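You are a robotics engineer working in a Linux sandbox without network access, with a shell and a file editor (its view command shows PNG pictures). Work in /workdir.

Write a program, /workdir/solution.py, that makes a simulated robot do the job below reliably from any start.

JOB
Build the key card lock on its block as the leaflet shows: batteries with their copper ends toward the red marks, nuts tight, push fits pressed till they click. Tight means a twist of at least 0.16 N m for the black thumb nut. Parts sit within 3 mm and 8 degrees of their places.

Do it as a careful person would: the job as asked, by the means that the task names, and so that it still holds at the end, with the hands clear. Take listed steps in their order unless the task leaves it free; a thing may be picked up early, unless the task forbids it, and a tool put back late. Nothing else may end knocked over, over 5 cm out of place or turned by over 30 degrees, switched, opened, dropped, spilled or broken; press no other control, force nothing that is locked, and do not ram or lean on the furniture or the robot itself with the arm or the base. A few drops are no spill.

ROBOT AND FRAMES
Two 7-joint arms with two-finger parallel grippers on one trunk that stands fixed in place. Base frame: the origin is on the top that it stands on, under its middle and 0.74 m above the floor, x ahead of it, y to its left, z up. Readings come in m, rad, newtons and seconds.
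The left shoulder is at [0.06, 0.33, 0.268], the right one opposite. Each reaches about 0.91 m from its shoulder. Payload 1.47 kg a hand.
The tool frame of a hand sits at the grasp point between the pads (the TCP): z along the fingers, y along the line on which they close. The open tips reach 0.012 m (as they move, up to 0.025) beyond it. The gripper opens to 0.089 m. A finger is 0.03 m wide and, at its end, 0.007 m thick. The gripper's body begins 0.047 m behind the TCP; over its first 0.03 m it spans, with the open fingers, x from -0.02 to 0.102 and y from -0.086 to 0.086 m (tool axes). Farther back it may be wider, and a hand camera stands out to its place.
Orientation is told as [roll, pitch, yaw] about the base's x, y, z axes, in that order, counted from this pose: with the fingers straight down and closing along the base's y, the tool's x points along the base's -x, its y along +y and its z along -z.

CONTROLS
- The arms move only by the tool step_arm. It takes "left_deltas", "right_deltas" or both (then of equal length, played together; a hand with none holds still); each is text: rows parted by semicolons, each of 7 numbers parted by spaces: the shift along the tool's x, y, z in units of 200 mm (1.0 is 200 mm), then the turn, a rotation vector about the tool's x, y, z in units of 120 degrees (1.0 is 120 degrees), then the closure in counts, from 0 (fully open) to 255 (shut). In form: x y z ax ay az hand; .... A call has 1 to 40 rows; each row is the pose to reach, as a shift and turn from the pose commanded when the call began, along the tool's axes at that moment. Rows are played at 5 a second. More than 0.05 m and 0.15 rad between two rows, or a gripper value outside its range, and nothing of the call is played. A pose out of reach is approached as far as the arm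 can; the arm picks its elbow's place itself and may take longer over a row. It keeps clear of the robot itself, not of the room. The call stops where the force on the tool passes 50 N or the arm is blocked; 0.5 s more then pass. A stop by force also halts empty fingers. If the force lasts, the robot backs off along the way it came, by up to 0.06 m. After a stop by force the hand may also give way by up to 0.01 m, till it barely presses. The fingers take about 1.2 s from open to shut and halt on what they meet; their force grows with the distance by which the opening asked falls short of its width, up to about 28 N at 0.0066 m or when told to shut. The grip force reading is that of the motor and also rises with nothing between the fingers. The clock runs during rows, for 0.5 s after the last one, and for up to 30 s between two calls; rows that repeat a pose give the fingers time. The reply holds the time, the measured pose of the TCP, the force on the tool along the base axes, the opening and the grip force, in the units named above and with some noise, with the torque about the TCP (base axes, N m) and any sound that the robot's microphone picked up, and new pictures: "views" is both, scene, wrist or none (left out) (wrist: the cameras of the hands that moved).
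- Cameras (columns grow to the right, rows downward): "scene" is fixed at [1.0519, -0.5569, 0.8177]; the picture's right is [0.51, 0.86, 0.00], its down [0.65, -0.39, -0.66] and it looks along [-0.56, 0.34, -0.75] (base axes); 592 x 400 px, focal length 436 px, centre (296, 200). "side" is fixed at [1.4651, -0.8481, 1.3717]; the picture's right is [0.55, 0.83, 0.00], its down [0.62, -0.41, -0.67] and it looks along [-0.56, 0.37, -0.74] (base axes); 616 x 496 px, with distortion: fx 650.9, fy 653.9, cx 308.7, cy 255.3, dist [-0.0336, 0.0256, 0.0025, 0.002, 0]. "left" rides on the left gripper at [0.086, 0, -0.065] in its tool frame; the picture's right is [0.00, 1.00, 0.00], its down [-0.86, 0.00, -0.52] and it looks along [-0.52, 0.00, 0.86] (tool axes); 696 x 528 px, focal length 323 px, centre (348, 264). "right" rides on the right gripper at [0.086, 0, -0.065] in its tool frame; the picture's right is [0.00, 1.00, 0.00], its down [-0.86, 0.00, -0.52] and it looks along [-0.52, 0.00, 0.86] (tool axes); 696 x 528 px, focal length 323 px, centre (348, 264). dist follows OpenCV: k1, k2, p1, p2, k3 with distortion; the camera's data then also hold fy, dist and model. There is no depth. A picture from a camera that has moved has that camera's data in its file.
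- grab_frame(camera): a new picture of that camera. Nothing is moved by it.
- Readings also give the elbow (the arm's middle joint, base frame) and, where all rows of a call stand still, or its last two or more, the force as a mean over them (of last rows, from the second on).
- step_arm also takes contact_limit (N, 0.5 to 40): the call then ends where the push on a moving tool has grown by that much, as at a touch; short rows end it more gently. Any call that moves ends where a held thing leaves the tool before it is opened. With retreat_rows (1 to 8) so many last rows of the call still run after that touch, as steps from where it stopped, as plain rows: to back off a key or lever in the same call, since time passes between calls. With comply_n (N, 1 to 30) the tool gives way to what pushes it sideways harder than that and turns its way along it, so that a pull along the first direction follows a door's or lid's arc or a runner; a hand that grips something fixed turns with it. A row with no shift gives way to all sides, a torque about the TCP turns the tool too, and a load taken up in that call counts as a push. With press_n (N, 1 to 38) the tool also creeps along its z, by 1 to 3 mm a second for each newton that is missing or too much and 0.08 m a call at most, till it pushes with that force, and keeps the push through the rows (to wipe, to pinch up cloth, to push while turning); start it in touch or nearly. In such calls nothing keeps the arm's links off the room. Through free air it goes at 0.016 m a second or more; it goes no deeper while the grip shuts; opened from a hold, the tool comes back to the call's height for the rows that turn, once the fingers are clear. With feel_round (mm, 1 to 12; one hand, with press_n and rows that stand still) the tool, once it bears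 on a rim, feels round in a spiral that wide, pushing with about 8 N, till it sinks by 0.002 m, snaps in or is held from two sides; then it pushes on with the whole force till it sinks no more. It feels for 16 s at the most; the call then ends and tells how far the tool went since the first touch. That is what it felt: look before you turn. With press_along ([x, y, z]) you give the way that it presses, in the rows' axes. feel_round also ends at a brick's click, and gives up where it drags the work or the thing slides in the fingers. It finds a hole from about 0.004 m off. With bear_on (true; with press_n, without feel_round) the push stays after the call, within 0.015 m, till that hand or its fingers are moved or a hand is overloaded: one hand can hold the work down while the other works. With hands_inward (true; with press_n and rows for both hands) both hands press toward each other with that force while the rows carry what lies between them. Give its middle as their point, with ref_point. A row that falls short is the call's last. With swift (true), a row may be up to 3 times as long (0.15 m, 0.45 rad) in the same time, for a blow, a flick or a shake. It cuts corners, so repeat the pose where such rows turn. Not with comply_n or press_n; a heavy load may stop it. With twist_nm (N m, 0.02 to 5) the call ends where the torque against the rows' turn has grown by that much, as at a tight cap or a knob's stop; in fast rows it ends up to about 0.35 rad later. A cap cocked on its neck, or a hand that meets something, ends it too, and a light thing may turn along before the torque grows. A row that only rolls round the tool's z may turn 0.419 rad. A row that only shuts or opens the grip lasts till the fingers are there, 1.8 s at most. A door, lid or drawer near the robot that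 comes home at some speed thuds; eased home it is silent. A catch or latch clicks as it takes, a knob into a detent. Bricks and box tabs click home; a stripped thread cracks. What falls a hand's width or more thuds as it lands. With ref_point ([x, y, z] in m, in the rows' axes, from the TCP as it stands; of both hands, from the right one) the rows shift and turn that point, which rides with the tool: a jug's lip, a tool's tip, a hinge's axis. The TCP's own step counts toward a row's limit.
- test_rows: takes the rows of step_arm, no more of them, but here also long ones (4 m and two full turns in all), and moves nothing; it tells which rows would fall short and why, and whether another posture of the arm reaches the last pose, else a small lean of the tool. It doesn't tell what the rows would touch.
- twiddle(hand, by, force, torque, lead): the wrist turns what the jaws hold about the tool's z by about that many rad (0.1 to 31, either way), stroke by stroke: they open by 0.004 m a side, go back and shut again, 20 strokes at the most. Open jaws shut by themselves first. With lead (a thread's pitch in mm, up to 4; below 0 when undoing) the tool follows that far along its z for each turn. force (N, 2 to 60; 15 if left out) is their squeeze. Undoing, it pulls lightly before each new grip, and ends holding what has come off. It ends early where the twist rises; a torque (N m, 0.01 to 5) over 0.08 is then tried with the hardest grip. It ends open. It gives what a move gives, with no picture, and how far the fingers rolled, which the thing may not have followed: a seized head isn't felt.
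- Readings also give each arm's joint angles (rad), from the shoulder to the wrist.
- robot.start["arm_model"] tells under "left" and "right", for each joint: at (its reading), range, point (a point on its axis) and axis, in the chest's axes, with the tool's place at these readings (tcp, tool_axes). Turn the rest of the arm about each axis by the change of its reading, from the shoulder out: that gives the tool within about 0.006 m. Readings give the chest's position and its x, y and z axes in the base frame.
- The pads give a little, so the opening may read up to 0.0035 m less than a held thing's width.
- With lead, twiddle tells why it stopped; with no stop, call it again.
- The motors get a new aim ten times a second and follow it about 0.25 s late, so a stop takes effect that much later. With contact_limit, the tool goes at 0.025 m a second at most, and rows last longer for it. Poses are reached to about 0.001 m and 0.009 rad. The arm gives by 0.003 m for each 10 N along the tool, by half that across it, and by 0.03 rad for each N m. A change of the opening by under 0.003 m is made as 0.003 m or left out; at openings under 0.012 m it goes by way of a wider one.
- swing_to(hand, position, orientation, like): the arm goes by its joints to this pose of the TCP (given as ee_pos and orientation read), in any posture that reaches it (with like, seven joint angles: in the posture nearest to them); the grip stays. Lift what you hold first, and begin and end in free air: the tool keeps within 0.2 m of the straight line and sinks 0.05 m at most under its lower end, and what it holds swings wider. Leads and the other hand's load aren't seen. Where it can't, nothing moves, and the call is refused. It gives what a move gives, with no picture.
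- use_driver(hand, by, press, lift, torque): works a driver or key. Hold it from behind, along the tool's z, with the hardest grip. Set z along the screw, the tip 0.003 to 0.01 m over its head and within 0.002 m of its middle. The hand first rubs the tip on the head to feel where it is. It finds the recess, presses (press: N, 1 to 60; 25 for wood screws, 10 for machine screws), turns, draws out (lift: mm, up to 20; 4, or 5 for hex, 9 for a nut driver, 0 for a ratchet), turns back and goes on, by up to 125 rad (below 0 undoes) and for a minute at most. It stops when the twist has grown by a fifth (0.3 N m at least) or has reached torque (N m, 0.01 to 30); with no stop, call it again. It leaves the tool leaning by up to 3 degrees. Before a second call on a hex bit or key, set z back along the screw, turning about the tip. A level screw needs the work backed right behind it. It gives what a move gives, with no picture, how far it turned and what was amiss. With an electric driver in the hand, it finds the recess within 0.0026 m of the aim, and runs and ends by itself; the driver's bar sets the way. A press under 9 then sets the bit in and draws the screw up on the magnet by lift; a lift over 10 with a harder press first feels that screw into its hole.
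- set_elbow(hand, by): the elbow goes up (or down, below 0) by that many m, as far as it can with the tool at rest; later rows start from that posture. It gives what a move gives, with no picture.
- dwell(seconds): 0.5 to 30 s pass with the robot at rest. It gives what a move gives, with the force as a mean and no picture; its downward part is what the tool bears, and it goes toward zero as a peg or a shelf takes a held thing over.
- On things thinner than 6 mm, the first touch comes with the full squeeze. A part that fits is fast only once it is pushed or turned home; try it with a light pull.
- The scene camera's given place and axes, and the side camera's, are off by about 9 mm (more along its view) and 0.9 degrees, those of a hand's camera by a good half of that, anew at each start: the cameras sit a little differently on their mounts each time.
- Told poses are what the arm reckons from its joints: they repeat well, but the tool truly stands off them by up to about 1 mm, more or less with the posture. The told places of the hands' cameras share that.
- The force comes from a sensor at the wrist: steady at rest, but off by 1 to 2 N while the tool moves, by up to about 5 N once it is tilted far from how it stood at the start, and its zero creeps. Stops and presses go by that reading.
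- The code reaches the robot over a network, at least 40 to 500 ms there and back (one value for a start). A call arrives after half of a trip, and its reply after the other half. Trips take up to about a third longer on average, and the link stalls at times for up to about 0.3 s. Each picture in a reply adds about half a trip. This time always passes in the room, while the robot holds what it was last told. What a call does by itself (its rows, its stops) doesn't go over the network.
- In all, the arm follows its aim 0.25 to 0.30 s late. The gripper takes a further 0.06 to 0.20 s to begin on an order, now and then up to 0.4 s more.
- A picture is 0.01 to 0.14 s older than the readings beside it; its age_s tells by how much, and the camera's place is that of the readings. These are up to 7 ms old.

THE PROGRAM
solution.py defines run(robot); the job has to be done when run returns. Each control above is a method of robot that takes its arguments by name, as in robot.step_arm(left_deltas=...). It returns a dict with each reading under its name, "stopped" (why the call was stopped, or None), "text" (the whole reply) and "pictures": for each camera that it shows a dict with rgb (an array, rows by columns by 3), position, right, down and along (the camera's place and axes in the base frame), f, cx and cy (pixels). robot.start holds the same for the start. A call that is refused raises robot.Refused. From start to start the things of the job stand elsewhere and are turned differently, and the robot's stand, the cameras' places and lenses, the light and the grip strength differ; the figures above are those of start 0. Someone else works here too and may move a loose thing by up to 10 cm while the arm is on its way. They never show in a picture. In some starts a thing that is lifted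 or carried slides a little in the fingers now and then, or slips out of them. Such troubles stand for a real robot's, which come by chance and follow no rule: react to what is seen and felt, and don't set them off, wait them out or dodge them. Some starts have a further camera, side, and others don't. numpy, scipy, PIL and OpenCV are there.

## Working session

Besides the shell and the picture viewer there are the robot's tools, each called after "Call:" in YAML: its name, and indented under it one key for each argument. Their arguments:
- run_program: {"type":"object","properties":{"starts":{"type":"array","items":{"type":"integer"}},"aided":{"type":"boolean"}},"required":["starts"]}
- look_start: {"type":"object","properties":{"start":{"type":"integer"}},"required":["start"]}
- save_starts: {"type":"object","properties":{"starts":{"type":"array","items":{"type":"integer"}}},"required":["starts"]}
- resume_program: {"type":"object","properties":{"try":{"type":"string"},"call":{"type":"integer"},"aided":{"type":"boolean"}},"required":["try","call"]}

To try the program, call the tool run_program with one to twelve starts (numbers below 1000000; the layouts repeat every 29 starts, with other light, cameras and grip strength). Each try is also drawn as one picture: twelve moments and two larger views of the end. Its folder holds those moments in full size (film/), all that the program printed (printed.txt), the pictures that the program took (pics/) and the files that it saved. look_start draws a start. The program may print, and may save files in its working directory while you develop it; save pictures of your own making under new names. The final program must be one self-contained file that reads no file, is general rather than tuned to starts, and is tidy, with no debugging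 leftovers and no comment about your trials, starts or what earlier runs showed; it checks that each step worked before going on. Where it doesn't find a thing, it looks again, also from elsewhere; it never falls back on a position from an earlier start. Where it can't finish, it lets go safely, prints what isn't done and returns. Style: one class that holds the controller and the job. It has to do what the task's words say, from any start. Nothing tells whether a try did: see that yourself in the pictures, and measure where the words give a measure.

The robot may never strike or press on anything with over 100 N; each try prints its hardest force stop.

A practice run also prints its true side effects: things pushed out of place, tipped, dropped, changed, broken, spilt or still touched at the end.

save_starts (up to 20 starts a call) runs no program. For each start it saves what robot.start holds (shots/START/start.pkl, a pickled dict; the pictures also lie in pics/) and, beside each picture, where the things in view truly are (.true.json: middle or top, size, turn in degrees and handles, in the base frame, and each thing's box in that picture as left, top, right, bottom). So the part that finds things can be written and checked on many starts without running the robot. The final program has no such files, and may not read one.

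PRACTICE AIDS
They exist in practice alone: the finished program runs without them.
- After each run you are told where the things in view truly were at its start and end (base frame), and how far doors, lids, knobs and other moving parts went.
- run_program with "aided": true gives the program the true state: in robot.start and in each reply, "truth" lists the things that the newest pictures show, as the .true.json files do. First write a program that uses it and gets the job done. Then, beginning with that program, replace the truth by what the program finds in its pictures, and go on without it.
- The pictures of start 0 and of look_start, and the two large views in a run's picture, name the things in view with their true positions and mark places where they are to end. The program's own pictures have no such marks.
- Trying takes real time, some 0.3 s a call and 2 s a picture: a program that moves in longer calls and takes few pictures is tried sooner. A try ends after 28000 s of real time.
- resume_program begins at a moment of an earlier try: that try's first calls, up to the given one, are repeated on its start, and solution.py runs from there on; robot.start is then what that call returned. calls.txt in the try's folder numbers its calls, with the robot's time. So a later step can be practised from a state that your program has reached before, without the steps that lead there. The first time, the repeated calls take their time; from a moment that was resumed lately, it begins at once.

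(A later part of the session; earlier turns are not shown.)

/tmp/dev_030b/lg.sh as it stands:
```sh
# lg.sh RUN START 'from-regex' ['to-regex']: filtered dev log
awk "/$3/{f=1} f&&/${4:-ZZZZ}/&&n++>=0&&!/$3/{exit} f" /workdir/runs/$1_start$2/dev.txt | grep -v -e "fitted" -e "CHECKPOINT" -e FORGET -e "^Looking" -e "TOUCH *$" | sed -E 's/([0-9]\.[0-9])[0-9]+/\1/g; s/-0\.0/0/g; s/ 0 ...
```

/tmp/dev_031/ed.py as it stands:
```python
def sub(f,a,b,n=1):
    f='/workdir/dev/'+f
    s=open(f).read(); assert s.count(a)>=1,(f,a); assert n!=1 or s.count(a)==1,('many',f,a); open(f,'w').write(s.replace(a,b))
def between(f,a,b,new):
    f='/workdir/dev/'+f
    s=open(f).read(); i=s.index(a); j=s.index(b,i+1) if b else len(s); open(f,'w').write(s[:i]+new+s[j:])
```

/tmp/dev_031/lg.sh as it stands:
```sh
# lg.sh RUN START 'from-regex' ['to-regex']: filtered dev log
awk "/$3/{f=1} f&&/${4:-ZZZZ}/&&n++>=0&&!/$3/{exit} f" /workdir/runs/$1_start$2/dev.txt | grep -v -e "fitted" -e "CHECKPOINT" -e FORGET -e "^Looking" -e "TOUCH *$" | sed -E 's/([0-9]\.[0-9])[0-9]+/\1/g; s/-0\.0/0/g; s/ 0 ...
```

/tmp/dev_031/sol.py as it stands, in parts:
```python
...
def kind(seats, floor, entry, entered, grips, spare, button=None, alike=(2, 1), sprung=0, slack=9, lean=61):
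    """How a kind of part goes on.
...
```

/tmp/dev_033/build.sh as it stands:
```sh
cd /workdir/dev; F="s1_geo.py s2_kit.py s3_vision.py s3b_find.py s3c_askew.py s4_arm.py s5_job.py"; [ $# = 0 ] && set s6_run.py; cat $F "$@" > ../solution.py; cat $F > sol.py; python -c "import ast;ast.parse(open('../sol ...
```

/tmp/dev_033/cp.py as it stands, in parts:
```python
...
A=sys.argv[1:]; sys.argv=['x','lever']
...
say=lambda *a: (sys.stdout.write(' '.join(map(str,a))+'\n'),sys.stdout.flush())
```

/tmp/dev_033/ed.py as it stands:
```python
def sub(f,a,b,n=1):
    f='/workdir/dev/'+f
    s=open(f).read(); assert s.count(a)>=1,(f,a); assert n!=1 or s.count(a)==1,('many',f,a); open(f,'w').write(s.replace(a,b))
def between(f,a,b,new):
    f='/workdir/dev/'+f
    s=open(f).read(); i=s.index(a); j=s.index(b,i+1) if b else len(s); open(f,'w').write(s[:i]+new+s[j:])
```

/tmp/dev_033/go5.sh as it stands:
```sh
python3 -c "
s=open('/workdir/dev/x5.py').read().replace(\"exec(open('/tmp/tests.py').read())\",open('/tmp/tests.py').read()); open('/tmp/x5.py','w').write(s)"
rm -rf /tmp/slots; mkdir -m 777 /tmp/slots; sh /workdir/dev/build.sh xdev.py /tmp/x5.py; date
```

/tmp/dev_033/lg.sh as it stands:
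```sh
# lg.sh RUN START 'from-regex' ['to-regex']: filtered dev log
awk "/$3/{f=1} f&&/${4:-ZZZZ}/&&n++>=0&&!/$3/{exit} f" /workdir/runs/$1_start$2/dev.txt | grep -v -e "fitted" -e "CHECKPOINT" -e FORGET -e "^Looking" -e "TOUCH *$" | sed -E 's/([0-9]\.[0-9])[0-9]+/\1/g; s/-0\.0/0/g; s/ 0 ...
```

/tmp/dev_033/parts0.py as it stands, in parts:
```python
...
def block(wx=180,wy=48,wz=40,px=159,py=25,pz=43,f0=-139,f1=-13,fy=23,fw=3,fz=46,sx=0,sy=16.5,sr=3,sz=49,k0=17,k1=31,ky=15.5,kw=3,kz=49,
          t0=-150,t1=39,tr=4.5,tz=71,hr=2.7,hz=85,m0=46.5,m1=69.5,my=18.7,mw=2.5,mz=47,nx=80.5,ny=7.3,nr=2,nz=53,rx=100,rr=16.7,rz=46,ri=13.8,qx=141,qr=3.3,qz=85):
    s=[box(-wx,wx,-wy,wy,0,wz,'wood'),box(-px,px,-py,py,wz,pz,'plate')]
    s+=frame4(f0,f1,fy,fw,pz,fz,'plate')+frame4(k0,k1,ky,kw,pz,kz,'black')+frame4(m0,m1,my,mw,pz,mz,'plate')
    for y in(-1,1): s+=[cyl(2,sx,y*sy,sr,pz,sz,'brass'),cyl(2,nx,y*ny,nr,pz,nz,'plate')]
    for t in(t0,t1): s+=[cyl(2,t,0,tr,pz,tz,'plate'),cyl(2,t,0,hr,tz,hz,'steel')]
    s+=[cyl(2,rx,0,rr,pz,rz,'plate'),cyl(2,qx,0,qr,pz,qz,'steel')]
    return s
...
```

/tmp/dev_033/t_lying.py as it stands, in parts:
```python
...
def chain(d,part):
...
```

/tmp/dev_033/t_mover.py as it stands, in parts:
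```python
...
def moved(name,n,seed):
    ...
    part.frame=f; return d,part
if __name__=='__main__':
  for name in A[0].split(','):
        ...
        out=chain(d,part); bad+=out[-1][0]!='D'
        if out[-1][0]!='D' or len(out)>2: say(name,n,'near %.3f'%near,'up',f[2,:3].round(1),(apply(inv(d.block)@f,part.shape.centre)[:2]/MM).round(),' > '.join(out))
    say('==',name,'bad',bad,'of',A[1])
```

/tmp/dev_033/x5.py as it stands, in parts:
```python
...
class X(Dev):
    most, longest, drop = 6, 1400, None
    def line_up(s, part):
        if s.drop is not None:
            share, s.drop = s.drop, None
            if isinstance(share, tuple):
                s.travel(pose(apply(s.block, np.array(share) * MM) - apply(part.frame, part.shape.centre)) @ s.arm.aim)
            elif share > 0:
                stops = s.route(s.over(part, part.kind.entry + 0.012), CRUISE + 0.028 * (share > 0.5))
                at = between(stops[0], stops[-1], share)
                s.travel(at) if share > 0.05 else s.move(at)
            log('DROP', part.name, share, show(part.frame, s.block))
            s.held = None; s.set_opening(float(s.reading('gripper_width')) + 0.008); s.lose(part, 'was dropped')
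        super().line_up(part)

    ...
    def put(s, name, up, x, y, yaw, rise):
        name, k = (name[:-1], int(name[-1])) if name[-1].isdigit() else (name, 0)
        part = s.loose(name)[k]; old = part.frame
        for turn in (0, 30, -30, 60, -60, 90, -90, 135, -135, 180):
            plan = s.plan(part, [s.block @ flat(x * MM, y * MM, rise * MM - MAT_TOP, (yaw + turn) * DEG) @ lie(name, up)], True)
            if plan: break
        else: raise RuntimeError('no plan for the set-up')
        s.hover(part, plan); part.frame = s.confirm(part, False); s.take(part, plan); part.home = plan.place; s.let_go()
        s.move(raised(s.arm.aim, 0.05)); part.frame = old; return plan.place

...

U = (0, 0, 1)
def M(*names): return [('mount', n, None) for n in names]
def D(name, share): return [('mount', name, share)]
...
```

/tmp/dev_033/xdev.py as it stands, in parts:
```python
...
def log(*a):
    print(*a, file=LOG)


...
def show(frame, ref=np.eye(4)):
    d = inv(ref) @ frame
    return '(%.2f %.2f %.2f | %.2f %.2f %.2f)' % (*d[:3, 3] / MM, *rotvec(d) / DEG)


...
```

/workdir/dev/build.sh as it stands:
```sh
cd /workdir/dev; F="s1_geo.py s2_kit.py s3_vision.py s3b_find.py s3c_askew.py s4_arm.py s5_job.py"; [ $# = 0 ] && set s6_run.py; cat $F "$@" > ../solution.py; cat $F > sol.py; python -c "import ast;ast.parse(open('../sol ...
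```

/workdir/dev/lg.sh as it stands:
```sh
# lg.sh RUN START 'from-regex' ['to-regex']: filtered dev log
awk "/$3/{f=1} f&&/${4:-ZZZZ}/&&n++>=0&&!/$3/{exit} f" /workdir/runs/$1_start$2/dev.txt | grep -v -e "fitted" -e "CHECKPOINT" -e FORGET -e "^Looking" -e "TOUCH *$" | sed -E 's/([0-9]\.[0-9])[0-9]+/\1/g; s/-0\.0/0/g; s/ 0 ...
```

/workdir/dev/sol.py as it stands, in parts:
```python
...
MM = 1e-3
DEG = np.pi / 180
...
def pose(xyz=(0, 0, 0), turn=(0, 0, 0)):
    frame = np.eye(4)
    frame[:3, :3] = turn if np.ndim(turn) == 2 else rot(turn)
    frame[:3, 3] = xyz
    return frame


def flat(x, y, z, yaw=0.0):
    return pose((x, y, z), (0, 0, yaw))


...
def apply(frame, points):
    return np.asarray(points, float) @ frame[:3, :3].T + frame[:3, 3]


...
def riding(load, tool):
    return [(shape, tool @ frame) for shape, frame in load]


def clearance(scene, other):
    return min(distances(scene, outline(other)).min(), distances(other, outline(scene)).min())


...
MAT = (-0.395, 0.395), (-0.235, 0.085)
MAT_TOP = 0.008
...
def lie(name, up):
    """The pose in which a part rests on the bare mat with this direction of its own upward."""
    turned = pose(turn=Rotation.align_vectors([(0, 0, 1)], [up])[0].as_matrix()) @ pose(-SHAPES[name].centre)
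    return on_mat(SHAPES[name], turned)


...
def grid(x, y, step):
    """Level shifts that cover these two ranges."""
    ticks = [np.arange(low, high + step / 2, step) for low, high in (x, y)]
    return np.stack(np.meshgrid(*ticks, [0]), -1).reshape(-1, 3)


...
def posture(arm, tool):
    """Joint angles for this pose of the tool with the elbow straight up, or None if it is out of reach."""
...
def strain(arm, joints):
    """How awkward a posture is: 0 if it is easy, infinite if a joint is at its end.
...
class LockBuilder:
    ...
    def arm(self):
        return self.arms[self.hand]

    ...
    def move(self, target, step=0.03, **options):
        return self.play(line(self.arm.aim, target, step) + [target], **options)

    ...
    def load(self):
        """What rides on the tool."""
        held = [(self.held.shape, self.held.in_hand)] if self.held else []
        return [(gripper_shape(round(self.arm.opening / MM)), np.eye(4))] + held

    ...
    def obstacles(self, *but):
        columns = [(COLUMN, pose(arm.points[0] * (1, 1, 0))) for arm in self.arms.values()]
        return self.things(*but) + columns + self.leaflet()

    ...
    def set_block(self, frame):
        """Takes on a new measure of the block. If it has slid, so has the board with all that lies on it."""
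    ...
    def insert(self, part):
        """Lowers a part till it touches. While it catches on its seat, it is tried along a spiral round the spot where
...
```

```bash
cd /workdir && sh dev/build.sh && cat > /tmp/d3.py <<'E'
exec(open('/workdir/dev/t_mover.py').read().replace("if __name__=='__main__':","if 0:"))
name='lever'
for k in range(int(A[0]),56,2):
    n=[x for x in range(29) if x!=15][k%28]; d,part=moved(name,n,k//28); f=part.frame
    near=min(np.linalg.norm((apply(f,part.shape.outline)-a.points[0])[:,:2],axis=1).min() for a in d.arms.values())
    if near<0.81: continue
    out=chain(d,part)
    if out[-1][0]=='D': say(n,'near %.3f'%near,'ok'); continue
    edge=apply(d.block,grid(*MAT,0.01)); col=min(np.linalg.norm((edge-a.points[0])[:,:2],axis=1).min() for a in d.arms.values())-0.07
    part.frame=f; d.set_block(d.block@pose((-0.04,0,0)))
    say(n,'near %.3f'%near,'column gap %.3f'%col,' > '.join(out),'|',' > '.join(chain(d,part)))
E
export OMP_NUM_THREADS=1; (timeout 560 python3 /tmp/d3.py 0 > /tmp/o0.txt 2>&1 & timeout 560 python3 /tmp/d3.py 1 > /tmp/o1.txt 2>&1; wait); sort -k3 /tmp/o0.txt /tmp/o1.txt; python3 dev/mv.py 021 022 023 024 025 026 027 028 030 031 033 2>&1 | tail -50
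```

```text
8 near 0.812 ok
26 near 0.813 ok
27 near 0.817 ok
12 near 0.818 ok
28 near 0.830 ok
24 near 0.833 ok
26 near 0.834 ok
13 near 0.837 ok
5 near 0.840 ok
10 near 0.842 ok
7 near 0.844 ok
3 near 0.845 ok
28 near 0.852 column gap 0.008 NONE | h r6 g2 30/30 t90 > D r7 g0 39/90
10 near 0.862 ok
14 near 0.862 ok
1 near 0.867 ok
2 near 0.868 ok
25 near 0.882 column gap 0.010 NONE | h r8 g2 38/38 t90 > D r7 g0 39/90
8 near 0.887 column gap 0.029 NONE | h r7 g2 45/45 t90 > D r8 g0 39/90
19 near 0.902 column gap 0.076 NONE | h r8 g2 45/45 t90 > D r8 g0 39/90
4 near 0.908 column gap 0.057 NONE | h r9 g2 53/53 t90 > D r8 g0 39/90
0 near 0.925 column gap 0.083 NONE | NONE
0 near 0.927 column gap 0.083 NONE | NONE
027_start121 217 []
027_start122 274 []
027_start123 142 []
027_start124 211 ['spindle@87 t=175.9 by [-30. -66.  -0.] yaw -160 tilt 0 room 42 (no rests 42)', 'lever@796 t=1540.6 by [-27. -70.  -9.] yaw 5 tilt 14 room 7 (no rests 80)']
027_start126 185 ['cover@531 t=763.3 by [58. 16. -0.] yaw 1 tilt 0 room 14 (no rests 22)']
027_start127 220 []
027_start128 195 []
027_start129 216 ['lever@656 t=1010.4 by [-4. 57. -0.] yaw -76 tilt 90 room 21 (no rests 21)']
027_start130 227 []
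027_start132 257 ['follower@376 t=662.4 by [-3.  9.  0.] yaw 124 tilt 180 room 1 (no rests 1)']
028_start133 83 ['follower@50 t=120.8 by [ 4. 85.  0.] yaw -7 tilt 0 room 49 (no rests 49)', 'spindle@135 t=269.4 by [-30. -65.  -0.] yaw -160 tilt 0 room 42 (no rests 42)', 'cover@218 t=416.3 by [ 0. 13. -0.] yaw 2 tilt 0 room 22 (no rests 22)', 'lever@326 t=620.1 by [-25. -69.  -9.] yaw 10 tilt 14 room 6 (no rests 80)']
028_start134 225 []
028_start135 215 []
028_start136 218 ['battery@485 t=853.7 by [53. -1. -0.] yaw 1 tilt 8 room 1 (no rests 79)']
028_start137 180 []
028_start138 196 ['holder@635 t=1161.2 by [-7.  8.  0.] yaw -3 tilt 0 room 33 (no rests 37)', 'battery@635 t=1161.2 by [-87.  10.  -0.] yaw 177 tilt 15 room -3 (no rests -2)', 'reader@635 t=1161.2 by [-10.   1.  -0.] yaw -3 tilt 0 room -2 (no rests 53)', 'motor@635 t=1161.2 by [-9. -2.  0.] yaw -2 tilt 0 room 34 (no rests 34)', 'nut@635 t=1161.2 by [-71.  -5.   0.] yaw 157 tilt 0 room -0 (no rests -0)']
028_start139 145 []
028_start140 184 ['lever@553 t=1080.8 by [-45. -18.  -9.] yaw 5 tilt 14 room 15 (no rests 79)']
028_start141 212 ['follower@268 t=456.3 by [ 16. -65.   0.] yaw -1 tilt 0 room 2 (no rests 9)', 'lever@1008 t=1847.9 by [-81.  81. -82.] yaw 138 tilt 90 room 23 (no rests 23)']
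028_start142 123 ['lever@501 t=845.9 by [66. 17. -0.] yaw -6 tilt 180 room 10 (no rests 10)']
030_start144 118 ['cover@271 t=469.9 by [-0. 14. -0.] yaw 1 tilt 0 room 23 (no rests 23)']
030_start145 223 ['battery@402 t=617.1 by [13. -0.  0.] yaw 179 tilt 85 room 15 (no rests 15)']
030_start146 128 []
030_start147 197 ['cover@363 t=718.2 by [-1. 30. -0.] yaw 2 tilt 0 room 4 (no rests 4)', 'lever@532 t=1053.2 by [-45. -18.  -9.] yaw 5 tilt 14 room 16 (no rests 79)']
030_start148 198 []
030_start149 105 []
030_start150 82 ['follower@53 t=126.0 by [-22. -64.   0.] yaw 16 tilt 0 room 4 (no rests 13)']
030_start154 57 ['lever@163 t=282.5 by [-31. -74.  -9.] yaw 1 tilt 14 room 10 (no rests 80)']
030_start165 74 []
030_start167 69 ['cover@157 t=288.2 by [-2. 21. -0.] yaw -2 tilt 0 room 13 (no rests 13)']
031_start151 95 ['battery@77 t=148.6 by [30. -4. -0.] yaw -0 tilt 20 room -1 (no rests 10)']
031_start152 67 []
031_start169 93 ['cover@329 t=528.5 by [47. 22. -0.] yaw 0 tilt 0 room 19 (no rests 19)']
031_start171 67 []
031_start174 156 ['reader@444 t=866.1 by [-0. -6. -6.] yaw 7 tilt 180 room 8 (no rests 8)']
031_start175 68 []
031_start176 170 []
031_start177 130 ['battery@434 t=784.6 by [62. 57.  0.] yaw 98 tilt 102 room -1 (no rests -1)']
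031_start178 106 []
031_start179 90 ['lever@50 t=109.1 by [400. -29.  -0.] yaw 90 tilt 0 room 52 (no rests 52)']
033_start180 98 ['cover@105 t=189.7 by [ 1. 15. -0.] yaw 0 tilt 0 room 24 (no rests 24)']
033_start181 23 []
033_start183 122 []
033_start191 94 ['cover@57 t=131.9 by [ 2. 24. -0.] yaw 1 tilt 0 room 14 (no rests 14)']
033_start192 94 []
033_start196 34 ['nut@79 t=165.1 by [-47.  51.   0.] yaw 170 tilt 0 room 42 (no rests 42)']
033_start199 68 []
033_start201 129 ['cover@312 t=542.0 by [ 48. -32.  -0.] yaw -1 tilt 0 room 7 (no rests 7)']
033_start207 68 []
033_start223 123 []
```

View /workdir/start0/pics/000_side.png

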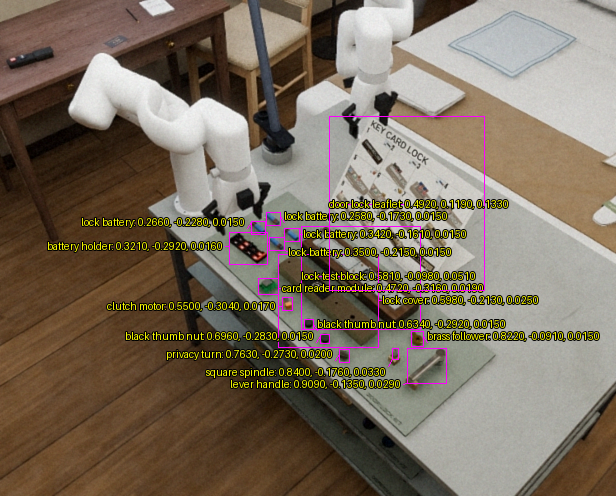

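```bash
cd /workdir; sh dev/lg.sh 033 183 'CHECKPOINT 1[34]._battery' 'call 322' | cut -c1-260 | grep -v "UNKNOWN\|measure_block" | head -60; grep -A14 "^#### 15[34] " runs/033_start183/log.txt | grep -v "^left\|^chest" | cut -c1-420
```

```text
PLAN battery right cost 0.7 lean 0/15 x-axis [ 1. 0. -0.] tip [ 0. -0. 4.2] slack 18 1.1 s at 265 s
 confirm (0.5 -1.3 0 | 0 0 0.2)
 TRUE battery off by [ 0.2 0. -0.1] yaw 0 tilt 15
 confirm (0 0.3 0 | 0 0 -0.1)
 taken w 14.0 27.9 q [ 0.3 0.2 0 2.2 0. 0.6 -1.0]
 [154 step_arm] stopped in row 4 (right hand): the held thing left the tool; the commanded pose is now the measured one
TROUBLE the battery slipped out at call 154 tool (-329.7 -28.1 131.0 | 179.8 0.5 -0.2) q [ 0.3 0.1 0 2.1 -0. 0.8 -1.0]
INSPECT battery call 201 guess (-330.0 -28.4 101.6 | 0 0 0.3) 8 s cpu 0.9/1.6 0.9/1.6 0.9/1.6 (-331.9 -34.1 8.8 | -105.0 -0.7 0.5)
 TRUE battery off by [ 0.3 -0.5 0.2] yaw -1 tilt 5
PLAN battery left cost 0.8 lean 0/15 x-axis [ 1. -0. -0.] tip [0. 2.4 7.6] slack 18 0.9 s at 348 s
 confirm (-0.4 0.1 -0.4 | 0 0 0)
 TRUE battery off by [ 0.7 -0.1 0.2] yaw -1 tilt 5
 confirm (0.1 0 0 | 0 0.1 0)
 taken w 14.0 27.9 q [ 0.8 0.8 0 1.2 0 1.0 2.2]
 [211 step_arm] stopped in row 4 (left hand): the held thing left the tool; the commanded pose is now the measured one
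TROUBLE the battery slipped out at call 211 tool (-332.5 -27.7 131.8 | -179.7 -1.2 0) q [ 0.8 0.8 0 1.1 0 1.2 2.2]
INSPECT battery call 251 guess (-332.0 -34.4 111.2 | -105.0 -0.7 0.5) 7 s cpu 0.9/1.6 0.9/1.6 0.9/1.6 (-317.1 -45.4 0 | 0 0 -6.1)
 TRUE battery off by [ 0. -0.3 0.2] yaw 0 tilt 159
PLAN battery left cost 1.1 lean 0/15 x-axis [-1. -0. -0.] tip [0. 0. 4.5] slack 18 1.0 s at 424 s
 confirm (0.5 -0.2 0 | 0 0 0)
 TRUE battery off by [-0.5 -0. 0.2] yaw 0 tilt 159
 confirm (0.4 -0.2 0 | 0 0 -0.2)
 taken w 14.0 28.3 q [ 0.7 0.9 0 1.1 0 1.0 -1. ]
 [261 step_arm] stopped in row 4 (left hand): the held thing left the tool; the commanded pose is now the measured one
TROUBLE the battery slipped out at call 261 tool (-317.1 -46.0 132.2 | -9.4 -179.6 0.1) q [ 0.7 0.8 0 1.0 0 1.2 -1. ]
INSPECT battery call 305 guess (-317.9 -46.4 101.6 | -0.1 0.1 -5.9) 7 s cpu 0.9/1.6 0.9/1.6 0.9/1.6 (-325.9 -74.0 10.1 | -120.0 -0.4 0.2)
 TRUE battery off by [ 0.5 -0.8 0.2] yaw -0 tilt 145
PLAN none battery
PLAN none battery
PLAN none battery
PLAN battery left cost 7.5 lean 37/38 x-axis [-0.4 -0.6 0.6] tip [ 0. -0.5 -5.0] slack 18 4.5 s at 504 s
PLAN battery left cost 1.0 lean 0/15 x-axis [ 1. -0. 0.] tip [0. 3.6 9.1] slack 18 0.9 s at 504 s
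 confirm (0 -0.2 0.3 | 0 0 0)
 TRUE battery off by [ 0.6 -1.2 0.2] yaw -0 tilt 145
 confirm (0.0 0 -0.1 | 0 -0.1 -0.1)
 taken w 50.0 28.3 q [ 0.9 0.7 0 1.6 -1.0 0.4 1.5]
 touch (381.3 20.5 -36.5 | -115.3 37.1 -21.5) F [1. 0.1 0.5] M [ 0. 0 0] w 50.0
#### 153 step_arm {'right_deltas': '-0.000046 0.000037 -0.036667 0.000000 0.000000 0.000000 250; -0.000092 0.000073 -0.073333 0.000000 0.000000 0.000000 250; -0.000137 0.000110 -0.110000 0.000000 0.000000 0.000000 250; -0.000137 0.000110 -0.110000 0.000000 0.000000 0.000000 250'}
time_s: 281.2
right_ee_pos: [0.5035, -0.1711, 0.0596]
right_orientation: [0.002, -0.003, -1.726]
right_force: [1.0, 0.1, -0.1]
right_moment: [-0.02, 0.14, -0.01]
right_gripper_width: 0.014
--
#### 154 step_arm {'right_deltas': '-0.000224 0.000166 -0.132765 0.000000 0.000000 0.000000 250; -0.000448 0.000332 -0.265529 0.000000 0.000000 0.000000 250; -0.000672 0.000498 -0.398294 0.000000 0.000000 0.000000 250; -0.000672 0.000498 -0.398294 0.000000 0.000000 0.000000 250'}
time_s: 282.7
right_ee_pos: [0.5029, -0.171, 0.1389]
right_orientation: [0.003, -0.002, -1.726]
right_force: [1.0, 0.0, 0.1]
right_moment: [-0.01, 0.14, 0.0]
right_gripper_width: 0.0016
```

```bash
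cd /workdir && python3 - <<'E'
import sys; sys.path.insert(0,'dev')
from ed import *
sub('x5.py','''            log('DROP', part.name, share, show(part.frame, s.block))
''','''            tip = RNG.uniform(-1, 1, 3) * (0.5, 0.5, 0.3) * min(1, 0.03 / part.shape.radius)
            at = pose(apply(part.frame, part.shape.centre) + (*RNG.uniform(-0.015, 0.015, 2), 0.004), tip) @ pose(-apply(part.frame, part.shape.centre)) @ s.arm.aim
            if strain(s.arm, posture(s.arm, at)) < 2 and clearance(s.obstacles(part), riding(s.load(), at)) > 0.003: s.move(at)
            log('DROP', part.name, share, show(part.frame, s.block))
''')
sub('x5.py','''        for turn in (0, 30, -30, 60, -60, 90, -90, 135, -135, 180):
            plan = s.plan(part, [s.block @ flat(x * MM, y * MM, rise * MM - MAT_TOP, (yaw + turn) * DEG) @ lie(name, up)], True)
''','''        for turn in (0, 30, -30, 60, -60, 90, -90, 135, -135, 180):
            plan = s.plan(part, [s.block @ flat(x * MM, y * MM, rise * MM - MAT_TOP, (yaw + turn) * DEG) @ lie(name, a @ up) for a in part.kind.alike[:1 + 11 * (name == 'nut')]], True)
''')
sub('x5.py',"U = (0, 0, 1)\n","U = (0, 0, 1); RNG = np.random.default_rng()\ndef R(*names): return [('mount', n, round(RNG.uniform(0.1, 1), 2) if RNG.random() < 0.6 else 0.02) for n in names]\n")
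sub('x5.py',"most, longest, drop = 6, 1400, None","most, longest, drop = 7, 1900, None")
E
cat > /tmp/tests.py <<'E'
NUTS = M('cover') + [('put', 'nut0', (1, 0, 0), -20, -130, 20, 0), ('flip', 'nut1', 90, -125)] + M('nut', 'nut')
INNER = R('holder', 'battery', 'battery', 'battery', 'reader', 'motor', 'follower', 'spindle', 'cover')
OUTER = R('reader', 'motor', 'follower', 'spindle') + M('cover') + R('nut', 'turn', 'lever')
TESTS = {
  (0.548, -0.289): NUTS, (0.474, 0.083): NUTS,
  (0.526, -0.101): INNER, (0.537, -0.238): INNER, (0.524, -0.173): INNER, (0.486, -0.204): INNER,
  (0.546, -0.224): OUTER, (0.552, -0.199): OUTER, (0.535, -0.177): OUTER, (0.544, -0.118): OUTER,
}
E
cp /tmp/tests.py dev/tests_034.py; sh dev/go5.sh
```

```text
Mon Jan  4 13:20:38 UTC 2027
```

Call:
run_program:
  starts: [181,196,182,184,185,194,186,187,188,195]
  aided: true

```text
start 181: the program ran to its end; ended at 548 s after 137 calls; force stops 0; side effects: none; picture: runs/034_start181/film.png
truly, at the start (base frame, m): lock test block middle [0.548, -0.289, 0.051], turned -13.0 degrees; brass follower middle [0.776, -0.369, 0.015], turned -33.0 degrees; square spindle middle [0.762, -0.455, 0.033], turned -13.0 degrees; lock cover middle [0.523, -0.403, 0.025], turned -13.0 degrees; battery holder middle [0.236, -0.378, 0.016], turned -9.0 degrees; lock battery middle [0.22, -0.244, 0.015], turned -13.0 degrees; lock battery middle [0.303, -0.263, 0.015], turned 167.0 degrees; lock battery middle [0.208, -0.298, 0.015], turned 167.0 degrees; lock battery middle [0.291, -0.316, 0.015], turned -13.0 degrees; card reader module middle [0.369, -0.454, 0.019], turned -13.0 degrees; clutch motor middle [0.446, -0.471, 0.017], turned 57.0 degrees; black thumb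 nut middle [0.529, -0.489, 0.015], turned -13.0 degrees; black thumb nut middle [0.589, -0.503, 0.015], turned -13.0 degrees; lever handle middle [0.842, -0.441, 0.029], turned -13.0 degrees; privacy turn middle [0.656, -0.518, 0.02], turned 17.0 degrees; door lock leaflet middle [0.439, -0.018, 0.133], turned -3.0 degrees
truly, at the end (base frame, m): lock test block middle [0.547, -0.289, 0.051], turned -13.0 degrees; brass follower middle [0.776, -0.369, 0.015], turned -33.0 degrees; square spindle middle [0.762, -0.455, 0.033], turned -13.0 degrees; lock cover middle [0.548, -0.289, 0.065], turned -13.0 degrees; battery holder middle [0.236, -0.378, 0.016], turned -9.0 degrees; lock battery middle [0.22, -0.244, 0.015], turned -13.0 degrees; lock battery middle [0.303, -0.263, 0.015], turned 167.0 degrees; lock battery middle [0.208, -0.298, 0.015], turned 167.0 degrees; lock battery middle [0.291, -0.316, 0.015], turned -13.0 degrees; card reader module middle [0.369, -0.454, 0.019], turned -13.0 degrees; clutch motor middle [0.446, -0.471, 0.017], turned 57.0 degrees; black thumb nut middle [0.585, -0.298, 0.089], turned -3.0 degrees; black thumb nut middle [0.402, -0.256, 0.089], turned -26.0 degrees; lever handle middle [0.842, -0.441, 0.029], turned -13.0 degrees; privacy turn middle [0.656, -0.518, 0.02], turned 17.0 degrees; door lock kit board middle [0.532, -0.362, 0.016], turned -13.0 degrees

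start 196: the program ran to its end; ended at 594 s after 136 calls; force stops 0; side effects: none; picture: runs/034_start196/film.png
truly, at the start (base frame, m): lock test block middle [0.474, 0.083, 0.051], turned 164.0 degrees; brass follower middle [0.251, 0.175, 0.015], turned 144.0 degrees; square spindle middle [0.269, 0.26, 0.033], turned 164.0 degrees; lock cover middle [0.506, 0.195, 0.025], turned 164.0 degrees; battery holder middle [0.79, 0.155, 0.016], turned 168.0 degrees; lock battery middle [0.799, 0.02, 0.015], turned 164.0 degrees; lock battery middle [0.717, 0.043, 0.015], turned -16.0 degrees; lock battery middle [0.814, 0.073, 0.015], turned -16.0 degrees; lock battery middle [0.732, 0.096, 0.015], turned 164.0 degrees; card reader module middle [0.662, 0.238, 0.019], turned 164.0 degrees; clutch motor middle [0.586, 0.259, 0.017], turned -126.0 degrees; black thumb nut middle [0.504, 0.282, 0.015], turned 164.0 degrees; black thumb nut middle [0.444, 0.299, 0.015], turned 164.0 degrees; lever handle middle [0.189, 0.251, 0.029], turned 164.0 degrees; privacy turn middle [0.379, 0.317, 0.02], turned -166.0 degrees; door lock leaflet middle [0.354, -0.122, 0.133], turned 166.0 degrees
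truly, at the end (base frame, m): lock test block middle [0.474, 0.083, 0.051], turned 164.0 degrees; brass follower middle [0.251, 0.175, 0.015], turned 144.0 degrees; square spindle middle [0.269, 0.26, 0.033], turned 164.0 degrees; lock cover middle [0.473, 0.082, 0.065], turned 164.0 degrees; battery holder middle [0.79, 0.155, 0.016], turned 168.0 degrees; lock battery middle [0.799, 0.02, 0.015], turned 164.0 degrees; lock battery middle [0.717, 0.043, 0.015], turned -16.0 degrees; lock battery middle [0.814, 0.073, 0.015], turned -16.0 degrees; lock battery middle [0.732, 0.096, 0.015], turned 164.0 degrees; card reader module middle [0.662, 0.238, 0.019], turned 164.0 degrees; clutch motor middle [0.586, 0.259, 0.017], turned -126.0 degrees; black thumb nut middle [0.436, 0.093, 0.089], turned 170.0 degrees; black thumb nut middle [0.617, 0.042, 0.089], turned 172.0 degrees; lever handle middle [0.189, 0.251, 0.029], turned 164.0 degrees; privacy turn middle [0.379, 0.317, 0.02], turned -166.0 degrees; door lock kit board middle [0.494, 0.155, 0.016], turned 164.0 degrees

start 182: the program ran to its end; ended at 1963 s after 974 calls; force stops 0; side effects: none; picture: runs/034_start182/film.png
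truly, at the start (base frame, m): lock test block middle [0.526, -0.101, 0.051], turned 8.0 degrees; brass follower middle [0.768, -0.097, 0.015], turned -12.0 degrees; square spindle middle [0.785, -0.182, 0.033], turned 8.0 degrees; lock cover middle [0.542, -0.217, 0.025], turned 8.0 degrees; battery holder middle [0.265, -0.294, 0.016], turned 12.0 degrees; lock battery middle [0.203, -0.174, 0.015], turned 8.0 degrees; lock battery middle [0.287, -0.163, 0.015], turned -172.0 degrees; lock battery middle [0.21, -0.229, 0.015], turned -172.0 degrees; lock battery middle [0.295, -0.217, 0.015], turned 8.0 degrees; card reader module middle [0.416, -0.319, 0.019], turned 8.0 degrees; clutch motor middle [0.494, -0.308, 0.017], turned 78.0 degrees; black thumb nut middle [0.578, -0.296, 0.015], turned 8.0 degrees; black thumb nut middle [0.64, -0.288, 0.015], turned 8.0 degrees; lever handle middle [0.855, -0.141, 0.029], turned 8.0 degrees; privacy turn middle [0.707, -0.278, 0.02], turned 38.0 degrees; door lock leaflet middle [0.541, 0.132, 0.133], turned 5.0 degrees
truly, at the end (base frame, m): lock test block middle [0.526, -0.101, 0.051], turned 8.0 degrees; brass follower middle [0.768, -0.097, 0.015], turned -12.0 degrees; square spindle middle [0.785, -0.182, 0.033], turned 8.0 degrees; lock cover middle [0.55, -0.229, 0.025], turned 8.0 degrees; battery holder middle [0.394, -0.195, 0.016], turned 9.0 degrees; lock battery middle [0.203, -0.174, 0.015], turned 8.0 degrees; lock battery middle [0.433, -0.122, 0.058], turned 9.0 degrees; lock battery middle [0.211, -0.229, 0.015], turned -172.0 degrees; lock battery middle [0.424, -0.125, 0.072], turned 8.0 degrees; card reader module middle [0.416, -0.319, 0.019], turned 8.0 degrees; clutch motor middle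 [0.494, -0.308, 0.017], turned 78.0 degrees; black thumb nut middle [0.578, -0.296, 0.015], turned 8.0 degrees; black thumb nut middle [0.64, -0.288, 0.015], turned 8.0 degrees; lever handle middle [0.855, -0.141, 0.029], turned 8.0 degrees; privacy turn middle [0.707, -0.278, 0.02], turned 38.0 degrees; door lock kit board middle [0.536, -0.176, 0.016], turned 8.0 degrees

start 184: the program ran to its end; ended at 2129 s after 1038 calls; force stops 0; side effects: none; picture: runs/034_start184/film.png
truly, at the start (base frame, m): lock test block middle [0.537, -0.238, 0.051], turned -6.0 degrees; brass follower middle [0.773, -0.289, 0.015], turned -26.0 degrees; square spindle middle [0.77, -0.376, 0.033], turned -6.0 degrees; lock cover middle [0.526, -0.354, 0.025], turned -6.0 degrees; battery holder middle [0.239, -0.364, 0.016], turned -2.0 degrees; lock battery middle [0.206, -0.234, 0.015], turned -6.0 degrees; lock battery middle [0.291, -0.242, 0.015], turned 174.0 degrees; lock battery middle [0.201, -0.288, 0.015], turned 174.0 degrees; lock battery middle [0.286, -0.297, 0.015], turned -6.0 degrees; card reader module middle [0.38, -0.423, 0.019], turned -6.0 degrees; clutch motor middle [0.458, -0.431, 0.017], turned 64.0 degrees; black thumb nut middle [0.543, -0.439, 0.015], turned -6.0 degrees; black thumb nut middle [0.605, -0.445, 0.015], turned -6.0 degrees; lever handle middle [0.848, -0.353, 0.029], turned -6.0 degrees; privacy turn middle [0.672, -0.452, 0.02], turned 24.0 degrees; door lock leaflet middle [0.632, -0.015, 0.133], turned 2.0 degrees
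truly, at the end (base frame, m): lock test block middle [0.538, -0.238, 0.051], turned -6.0 degrees; brass follower middle [0.773, -0.289, 0.015], turned -26.0 degrees; square spindle middle [0.77, -0.376, 0.033], turned -6.0 degrees; lock cover middle [0.526, -0.354, 0.025], turned -6.0 degrees; battery holder middle [0.461, -0.23, 0.059], turned -6.0 degrees; lock battery middle [0.369, -0.23, 0.056], turned -15.0 degrees; lock battery middle [0.432, -0.236, 0.062], turned -6.0 degrees; lock battery middle [0.434, -0.219, 0.062], turned -6.0 degrees; lock battery middle [0.488, -0.242, 0.062], turned -6.0 degrees; card reader module middle [0.542, -0.268, 0.059], turned -13.0 degrees; clutch motor middle [0.458, -0.431, 0.017], turned 64.0 degrees; black thumb nut middle [0.543, -0.439, 0.015], turned -6.0 degrees; black thumb nut middle [0.605, -0.445, 0.015], turned -6.0 degrees; lever handle middle [0.848, -0.353, 0.029], turned -6.0 degrees; privacy turn middle [0.672, -0.452, 0.02], turned 24.0 degrees; door lock kit board middle [0.53, -0.312, 0.016], turned -6.0 degrees

start 185: the program ran to its end; ended at 1960 s after 939 calls; force stops 0; side effects: none; picture: runs/034_start185/film.png
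truly, at the start (base frame, m): lock test block middle [0.524, -0.173, 0.051], turned 1.0 degrees; brass follower middle [0.764, -0.197, 0.015], turned -19.0 degrees; square spindle middle [0.771, -0.284, 0.033], turned 1.0 degrees; lock cover middle [0.526, -0.29, 0.025], turned 1.0 degrees; battery holder middle [0.242, -0.333, 0.016], turned 5.0 degrees; lock battery middle [0.195, -0.208, 0.015], turned 1.0 degrees; lock battery middle [0.279, -0.206, 0.015], turned -179.0 degrees; lock battery middle [0.195, -0.263, 0.015], turned -179.0 degrees; lock battery middle [0.281, -0.261, 0.015], turned 1.0 degrees; card reader module middle [0.389, -0.376, 0.019], turned 1.0 degrees; clutch motor middle [0.468, -0.374, 0.017], turned 71.0 degrees; black thumb nut middle [0.553, -0.373, 0.015], turned 1.0 degrees; black thumb nut middle [0.615, -0.372, 0.015], turned 1.0 degrees; lever handle middle [0.845, -0.251, 0.029], turned 1.0 degrees; privacy turn middle [0.683, -0.37, 0.02], turned 31.0 degrees; door lock leaflet middle [0.603, 0.111, 0.133], turned 10.0 degrees
truly, at the end (base frame, m): lock test block middle [0.524, -0.173, 0.051], turned 1.0 degrees; brass follower middle [0.618, -0.171, 0.058], turned 2.0 degrees; square spindle middle [0.492, -0.363, 0.033], turned 2.0 degrees; lock cover middle [0.526, -0.29, 0.025], turned 1.0 degrees; battery holder middle [0.447, -0.174, 0.059], turned 1.0 degrees; lock battery middle [0.195, -0.207, 0.015], turned 1.0 degrees; lock battery middle [0.419, -0.184, 0.062], turned 0.0 degrees; lock battery middle [0.419, -0.166, 0.062], turned 1.0 degrees; lock battery middle [0.476, -0.183, 0.062], turned 1.0 degrees; card reader module middle [0.535, -0.172, 0.061], turned 0.0 degrees; clutch motor middle [0.581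, -0.172, 0.06], turned 1.0 degrees; black thumb nut middle [0.553, -0.373, 0.015], turned 1.0 degrees; black thumb nut middle [0.615, -0.371, 0.015], turned 1.0 degrees; lever handle middle [0.846, -0.251, 0.029], turned 1.0 degrees; privacy turn middle [0.683, -0.37, 0.02], turned 31.0 degrees; door lock kit board middle [0.525, -0.248, 0.016], turned 1.0 degrees

start 194: the program ran to its end; ended at 1924 s after 1017 calls; force stops 0; side effects: none; picture: runs/034_start194/film.png
truly, at the start (base frame, m): lock test block middle [0.486, -0.204, 0.051], turned 96.0 degrees; brass follower middle [0.49, 0.037, 0.015], turned 76.0 degrees; square spindle middle [0.576, 0.051, 0.033], turned 96.0 degrees; lock cover middle [0.602, -0.192, 0.025], turned 96.0 degrees; battery holder middle [0.669, -0.472, 0.016], turned 100.0 degrees; lock battery middle [0.547, -0.529, 0.015], turned 96.0 degrees; lock battery middle [0.539, -0.445, 0.015], turned -84.0 degrees; lock battery middle [0.602, -0.524, 0.015], turned -84.0 degrees; lock battery middle [0.593, -0.439, 0.015], turned 96.0 degrees; card reader module middle [0.699, -0.322, 0.019], turned 96.0 degrees; clutch motor middle [0.691, -0.244, 0.017], turned 166.0 degrees; black thumb nut middle [0.683, -0.159, 0.015], turned 96.0 degrees; black thumb nut middle [0.676, -0.097, 0.015], turned 96.0 degrees; lever handle middle [0.537, 0.123, 0.029], turned 96.0 degrees; privacy turn middle [0.669, -0.03, 0.02], turned 126.0 degrees; door lock leaflet middle [0.218, -0.26, 0.133], turned 97.0 degrees
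truly, at the end (base frame, m): lock test block middle [0.486, -0.204, 0.051], turned 96.0 degrees; brass follower middle [0.49, 0.037, 0.015], turned 76.0 degrees; square spindle middle [0.576, 0.051, 0.033], turned 96.0 degrees; lock cover middle [0.603, -0.192, 0.025], turned 96.0 degrees; battery holder middle [0.494, -0.281, 0.059], turned 96.0 degrees; lock battery middle [-0.101, -0.685, -0.163], turned 78.0 degrees; lock battery middle [0.506, -0.308, 0.062], turned 96.0 degrees; lock battery middle [0.488, -0.31, 0.062], turned 96.0 degrees; lock battery middle [0.5, -0.252, 0.062], turned 96.0 degrees; card reader module middle [0.485, -0.193, 0.061], turned 96.0 degrees; clutch motor middle [0.692, -0.26, 0.016], turned -3.0 degrees; black thumb nut middle [0.683, -0.159, 0.015], turned 96.0 degrees; black thumb nut middle [0.676, -0.097, 0.015], turned 96.0 degrees; lever handle middle [0.538, 0.123, 0.029], turned 96.0 degrees; privacy turn middle [0.67, -0.03, 0.02], turned 126.0 degrees; door lock kit board middle [0.561, -0.196, 0.016], turned 96.0 degrees

start 186: the program ran to its end; ended at 1928 s after 864 calls; force stops 0; side effects: wj lock motor on the floor; picture: runs/034_start186/film.png
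truly, at the start (base frame, m): lock test block middle [0.546, -0.224, 0.051], turned -4.0 degrees; brass follower middle [0.783, -0.27, 0.015], turned -24.0 degrees; square spindle middle [0.782, -0.357, 0.033], turned -4.0 degrees; lock cover middle [0.537, -0.341, 0.025], turned -4.0 degrees; battery holder middle [0.25, -0.358, 0.016], turned 0.0 degrees; lock battery middle [0.215, -0.229, 0.015], turned -4.0 degrees; lock battery middle [0.299, -0.235, 0.015], turned 176.0 degrees; lock battery middle [0.21, -0.284, 0.015], turned 176.0 degrees; lock battery middle [0.295, -0.29, 0.015], turned -4.0 degrees; card reader module middle [0.392, -0.414, 0.019], turned -4.0 degrees; clutch motor middle [0.471, -0.42, 0.017], turned 66.0 degrees; black thumb nut middle [0.556, -0.426, 0.015], turned -4.0 degrees; black thumb nut middle [0.618, -0.43, 0.015], turned -4.0 degrees; lever handle middle [0.859, -0.331, 0.029], turned -4.0 degrees; privacy turn middle [0.686, -0.435, 0.02], turned 26.0 degrees; door lock leaflet middle [0.629, 0.052, 0.133], turned -11.0 degrees
truly, at the end (base frame, m): lock test block middle [0.546, -0.225, 0.051], turned -4.0 degrees; brass follower middle [0.783, -0.27, 0.015], turned -24.0 degrees; square spindle middle [0.782, -0.357, 0.033], turned -4.0 degrees; lock cover middle [0.589, -0.365, 0.025], turned 0.0 degrees; battery holder middle [0.25, -0.359, 0.016], turned 0.0 degrees; lock battery middle [0.214, -0.229, 0.015], turned -4.0 degrees; lock battery middle [0.299, -0.235, 0.015], turned 176.0 degrees; lock battery middle [0.21, -0.284, 0.015], turned 176.0 degrees; lock battery middle [0.295, -0.29, 0.015], turned -4.0 degrees; card reader module middle [0.449, -0.287, 0.025], turned 55.0 degrees; clutch motor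 middle [0.839, -0.535, -0.731], turned -38.0 degrees; black thumb nut middle [0.556, -0.426, 0.015], turned -4.0 degrees; black thumb nut middle [0.618, -0.43, 0.015], turned -4.0 degrees; lever handle middle [0.859, -0.332, 0.029], turned -4.0 degrees; privacy turn middle [0.686, -0.435, 0.02], turned 26.0 degrees; door lock leaflet middle [0.629, 0.052, 0.133], turned -11.0 degrees

start 187: the program ran to its end; ended at 2001 s after 1057 calls; force stops 0; side effects: none; picture: runs/034_start187/film.png
truly, at the start (base frame, m): lock test block middle [0.552, -0.199, 0.051], turned 1.0 degrees; brass follower middle [0.792, -0.225, 0.015], turned -19.0 degrees; square spindle middle [0.798, -0.312, 0.033], turned 1.0 degrees; lock cover middle [0.553, -0.316, 0.025], turned 1.0 degrees; battery holder middle [0.269, -0.358, 0.016], turned 5.0 degrees; lock battery middle [0.222, -0.231, 0.015], turned 1.0 degrees; lock battery middle [0.307, -0.23, 0.015], turned -179.0 degrees; lock battery middle [0.223, -0.286, 0.015], turned -179.0 degrees; lock battery middle [0.308, -0.285, 0.015], turned 1.0 degrees; card reader module middle [0.415, -0.401, 0.019], turned 1.0 degrees; clutch motor middle [0.494, -0.4, 0.017], turned 71.0 degrees; black thumb nut middle [0.579, -0.399, 0.015], turned 1.0 degrees; black thumb nut middle [0.641, -0.398, 0.015], turned 1.0 degrees; lever handle middle [0.873, -0.28, 0.029], turned 1.0 degrees; privacy turn middle [0.709, -0.398, 0.02], turned 31.0 degrees; door lock leaflet middle [0.608, 0.074, 0.133], turned 4.0 degrees
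truly, at the end (base frame, m): lock test block middle [0.552, -0.199, 0.051], turned 1.0 degrees; brass follower middle [0.645, -0.198, 0.058], turned 1.0 degrees; square spindle middle [0.502, -0.284, 0.016], turned 150.0 degrees; lock cover middle [0.597, -0.347, 0.025], turned 5.0 degrees; battery holder middle [0.269, -0.358, 0.016], turned 5.0 degrees; lock battery middle [0.222, -0.231, 0.015], turned 1.0 degrees; lock battery middle [0.307, -0.231, 0.015], turned -179.0 degrees; lock battery middle [0.223, -0.286, 0.015], turned -179.0 degrees; lock battery middle [0.308, -0.285, 0.015], turned 1.0 degrees; card reader module middle [0.563, -0.199, 0.061], turned 1.0 degrees; clutch motor middle [0.437, -0.286, 0.017], turned -90.0 degrees; black thumb nut middle [0.579, -0.399, 0.015], turned 1.0 degrees; black thumb nut middle [0.641, -0.398, 0.015], turned 1.0 degrees; lever handle middle [0.873, -0.28, 0.029], turned 1.0 degrees; privacy turn middle [0.709, -0.398, 0.02], turned 31.0 degrees; door lock kit board middle [0.553, -0.274, 0.016], turned 1.0 degrees

start 188: the program ran to its end; ended at 1935 s after 862 calls; force stops 0; side effects: none; picture: runs/034_start188/film.png
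truly, at the start (base frame, m): lock test block middle [0.535, -0.177, 0.051], turned 1.0 degrees; brass follower middle [0.775, -0.202, 0.015], turned -19.0 degrees; square spindle middle [0.781, -0.289, 0.033], turned 1.0 degrees; lock cover middle [0.537, -0.294, 0.025], turned 1.0 degrees; battery holder middle [0.252, -0.335, 0.016], turned 5.0 degrees; lock battery middle [0.206, -0.209, 0.015], turned 1.0 degrees; lock battery middle [0.29, -0.208, 0.015], turned -179.0 degrees; lock battery middle [0.206, -0.264, 0.015], turned -179.0 degrees; lock battery middle [0.291, -0.263, 0.015], turned 1.0 degrees; card reader module middle [0.398, -0.378, 0.019], turned 1.0 degrees; clutch motor middle [0.477, -0.378, 0.017], turned 71.0 degrees; black thumb nut middle [0.562, -0.377, 0.015], turned 1.0 degrees; black thumb nut middle [0.624, -0.376, 0.015], turned 1.0 degrees; lever handle middle [0.856, -0.257, 0.029], turned 1.0 degrees; privacy turn middle [0.692, -0.375, 0.02], turned 31.0 degrees; door lock leaflet middle [0.504, 0.094, 0.133], turned -10.0 degrees
truly, at the end (base frame, m): lock test block middle [0.535, -0.177, 0.051], turned 1.0 degrees; brass follower middle [0.775, -0.202, 0.015], turned -19.0 degrees; square spindle middle [0.782, -0.289, 0.033], turned 1.0 degrees; lock cover middle [0.537, -0.289, 0.025], turned -2.0 degrees; battery holder middle [0.252, -0.335, 0.016], turned 5.0 degrees; lock battery middle [0.206, -0.209, 0.015], turned 1.0 degrees; lock battery middle [0.29, -0.208, 0.015], turned -179.0 degrees; lock battery middle [0.206, -0.264, 0.015], turned -179.0 degrees; lock battery middle [0.291, -0.263, 0.015], turned 1.0 degrees; card reader module middle [0.43, -0.336, 0.017], turned 177.0 degrees; clutch motor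 middle [0.504, -0.368, 0.017], turned 1.0 degrees; black thumb nut middle [0.563, -0.377, 0.015], turned 1.0 degrees; black thumb nut middle [0.625, -0.376, 0.015], turned 1.0 degrees; lever handle middle [0.856, -0.257, 0.029], turned 1.0 degrees; privacy turn middle [0.692, -0.375, 0.02], turned 31.0 degrees; door lock kit board middle [0.536, -0.252, 0.016], turned 1.0 degrees

start 195: the program ran to its end; ended at 1905 s after 988 calls; force stops 0; side effects: none; picture: runs/034_start195/film.png
truly, at the start (base frame, m): lock test block middle [0.544, -0.118, 0.051], turned 10.0 degrees; brass follower middle [0.785, -0.103, 0.015], turned -10.0 degrees; square spindle middle [0.805, -0.187, 0.033], turned 10.0 degrees; lock cover middle [0.564, -0.233, 0.025], turned 10.0 degrees; battery holder middle [0.291, -0.321, 0.016], turned 14.0 degrees; lock battery middle [0.224, -0.204, 0.015], turned 10.0 degrees; lock battery middle [0.307, -0.189, 0.015], turned -170.0 degrees; lock battery middle [0.233, -0.258, 0.015], turned -170.0 degrees; lock battery middle [0.317, -0.243, 0.015], turned 10.0 degrees; card reader module middle [0.442, -0.339, 0.019], turned 10.0 degrees; clutch motor middle [0.52, -0.325, 0.017], turned 80.0 degrees; black thumb nut middle [0.604, -0.31, 0.015], turned 10.0 degrees; black thumb nut middle [0.665, -0.299, 0.015], turned 10.0 degrees; lever handle middle [0.873, -0.143, 0.029], turned 10.0 degrees; privacy turn middle [0.732, -0.287, 0.02], turned 40.0 degrees; door lock leaflet middle [0.646, 0.171, 0.133], turned 1.0 degrees
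truly, at the end (base frame, m): lock test block middle [0.544, -0.118, 0.051], turned 10.0 degrees; brass follower middle [0.856, -0.169, 0.015], turned -5.0 degrees; square spindle middle [0.642, -0.1, 0.076], turned -80.0 degrees; lock cover middle [0.544, -0.118, 0.065], turned 10.0 degrees; battery holder middle [0.291, -0.321, 0.016], turned 14.0 degrees; lock battery middle [0.224, -0.204, 0.015], turned 10.0 degrees; lock battery middle [0.307, -0.189, 0.015], turned -170.0 degrees; lock battery middle [0.234, -0.258, 0.015], turned -170.0 degrees; lock battery middle [0.317, -0.243, 0.015], turned 10.0 degrees; card reader module middle [0.554, -0.116, 0.061], turned 10.0 degrees; clutch motor middle [0.6, -0.108, 0.06], turned 10.0 degrees; black thumb nut middle [0.595, -0.323, 0.015], turned 11.0 degrees; black thumb nut middle [0.582, -0.111, 0.089], turned 10.0 degrees; lever handle middle [0.873, -0.143, 0.029], turned 10.0 degrees; privacy turn middle [0.732, -0.287, 0.02], turned 40.0 degrees; door lock kit board middle [0.557, -0.191, 0.016], turned 10.0 degrees
```

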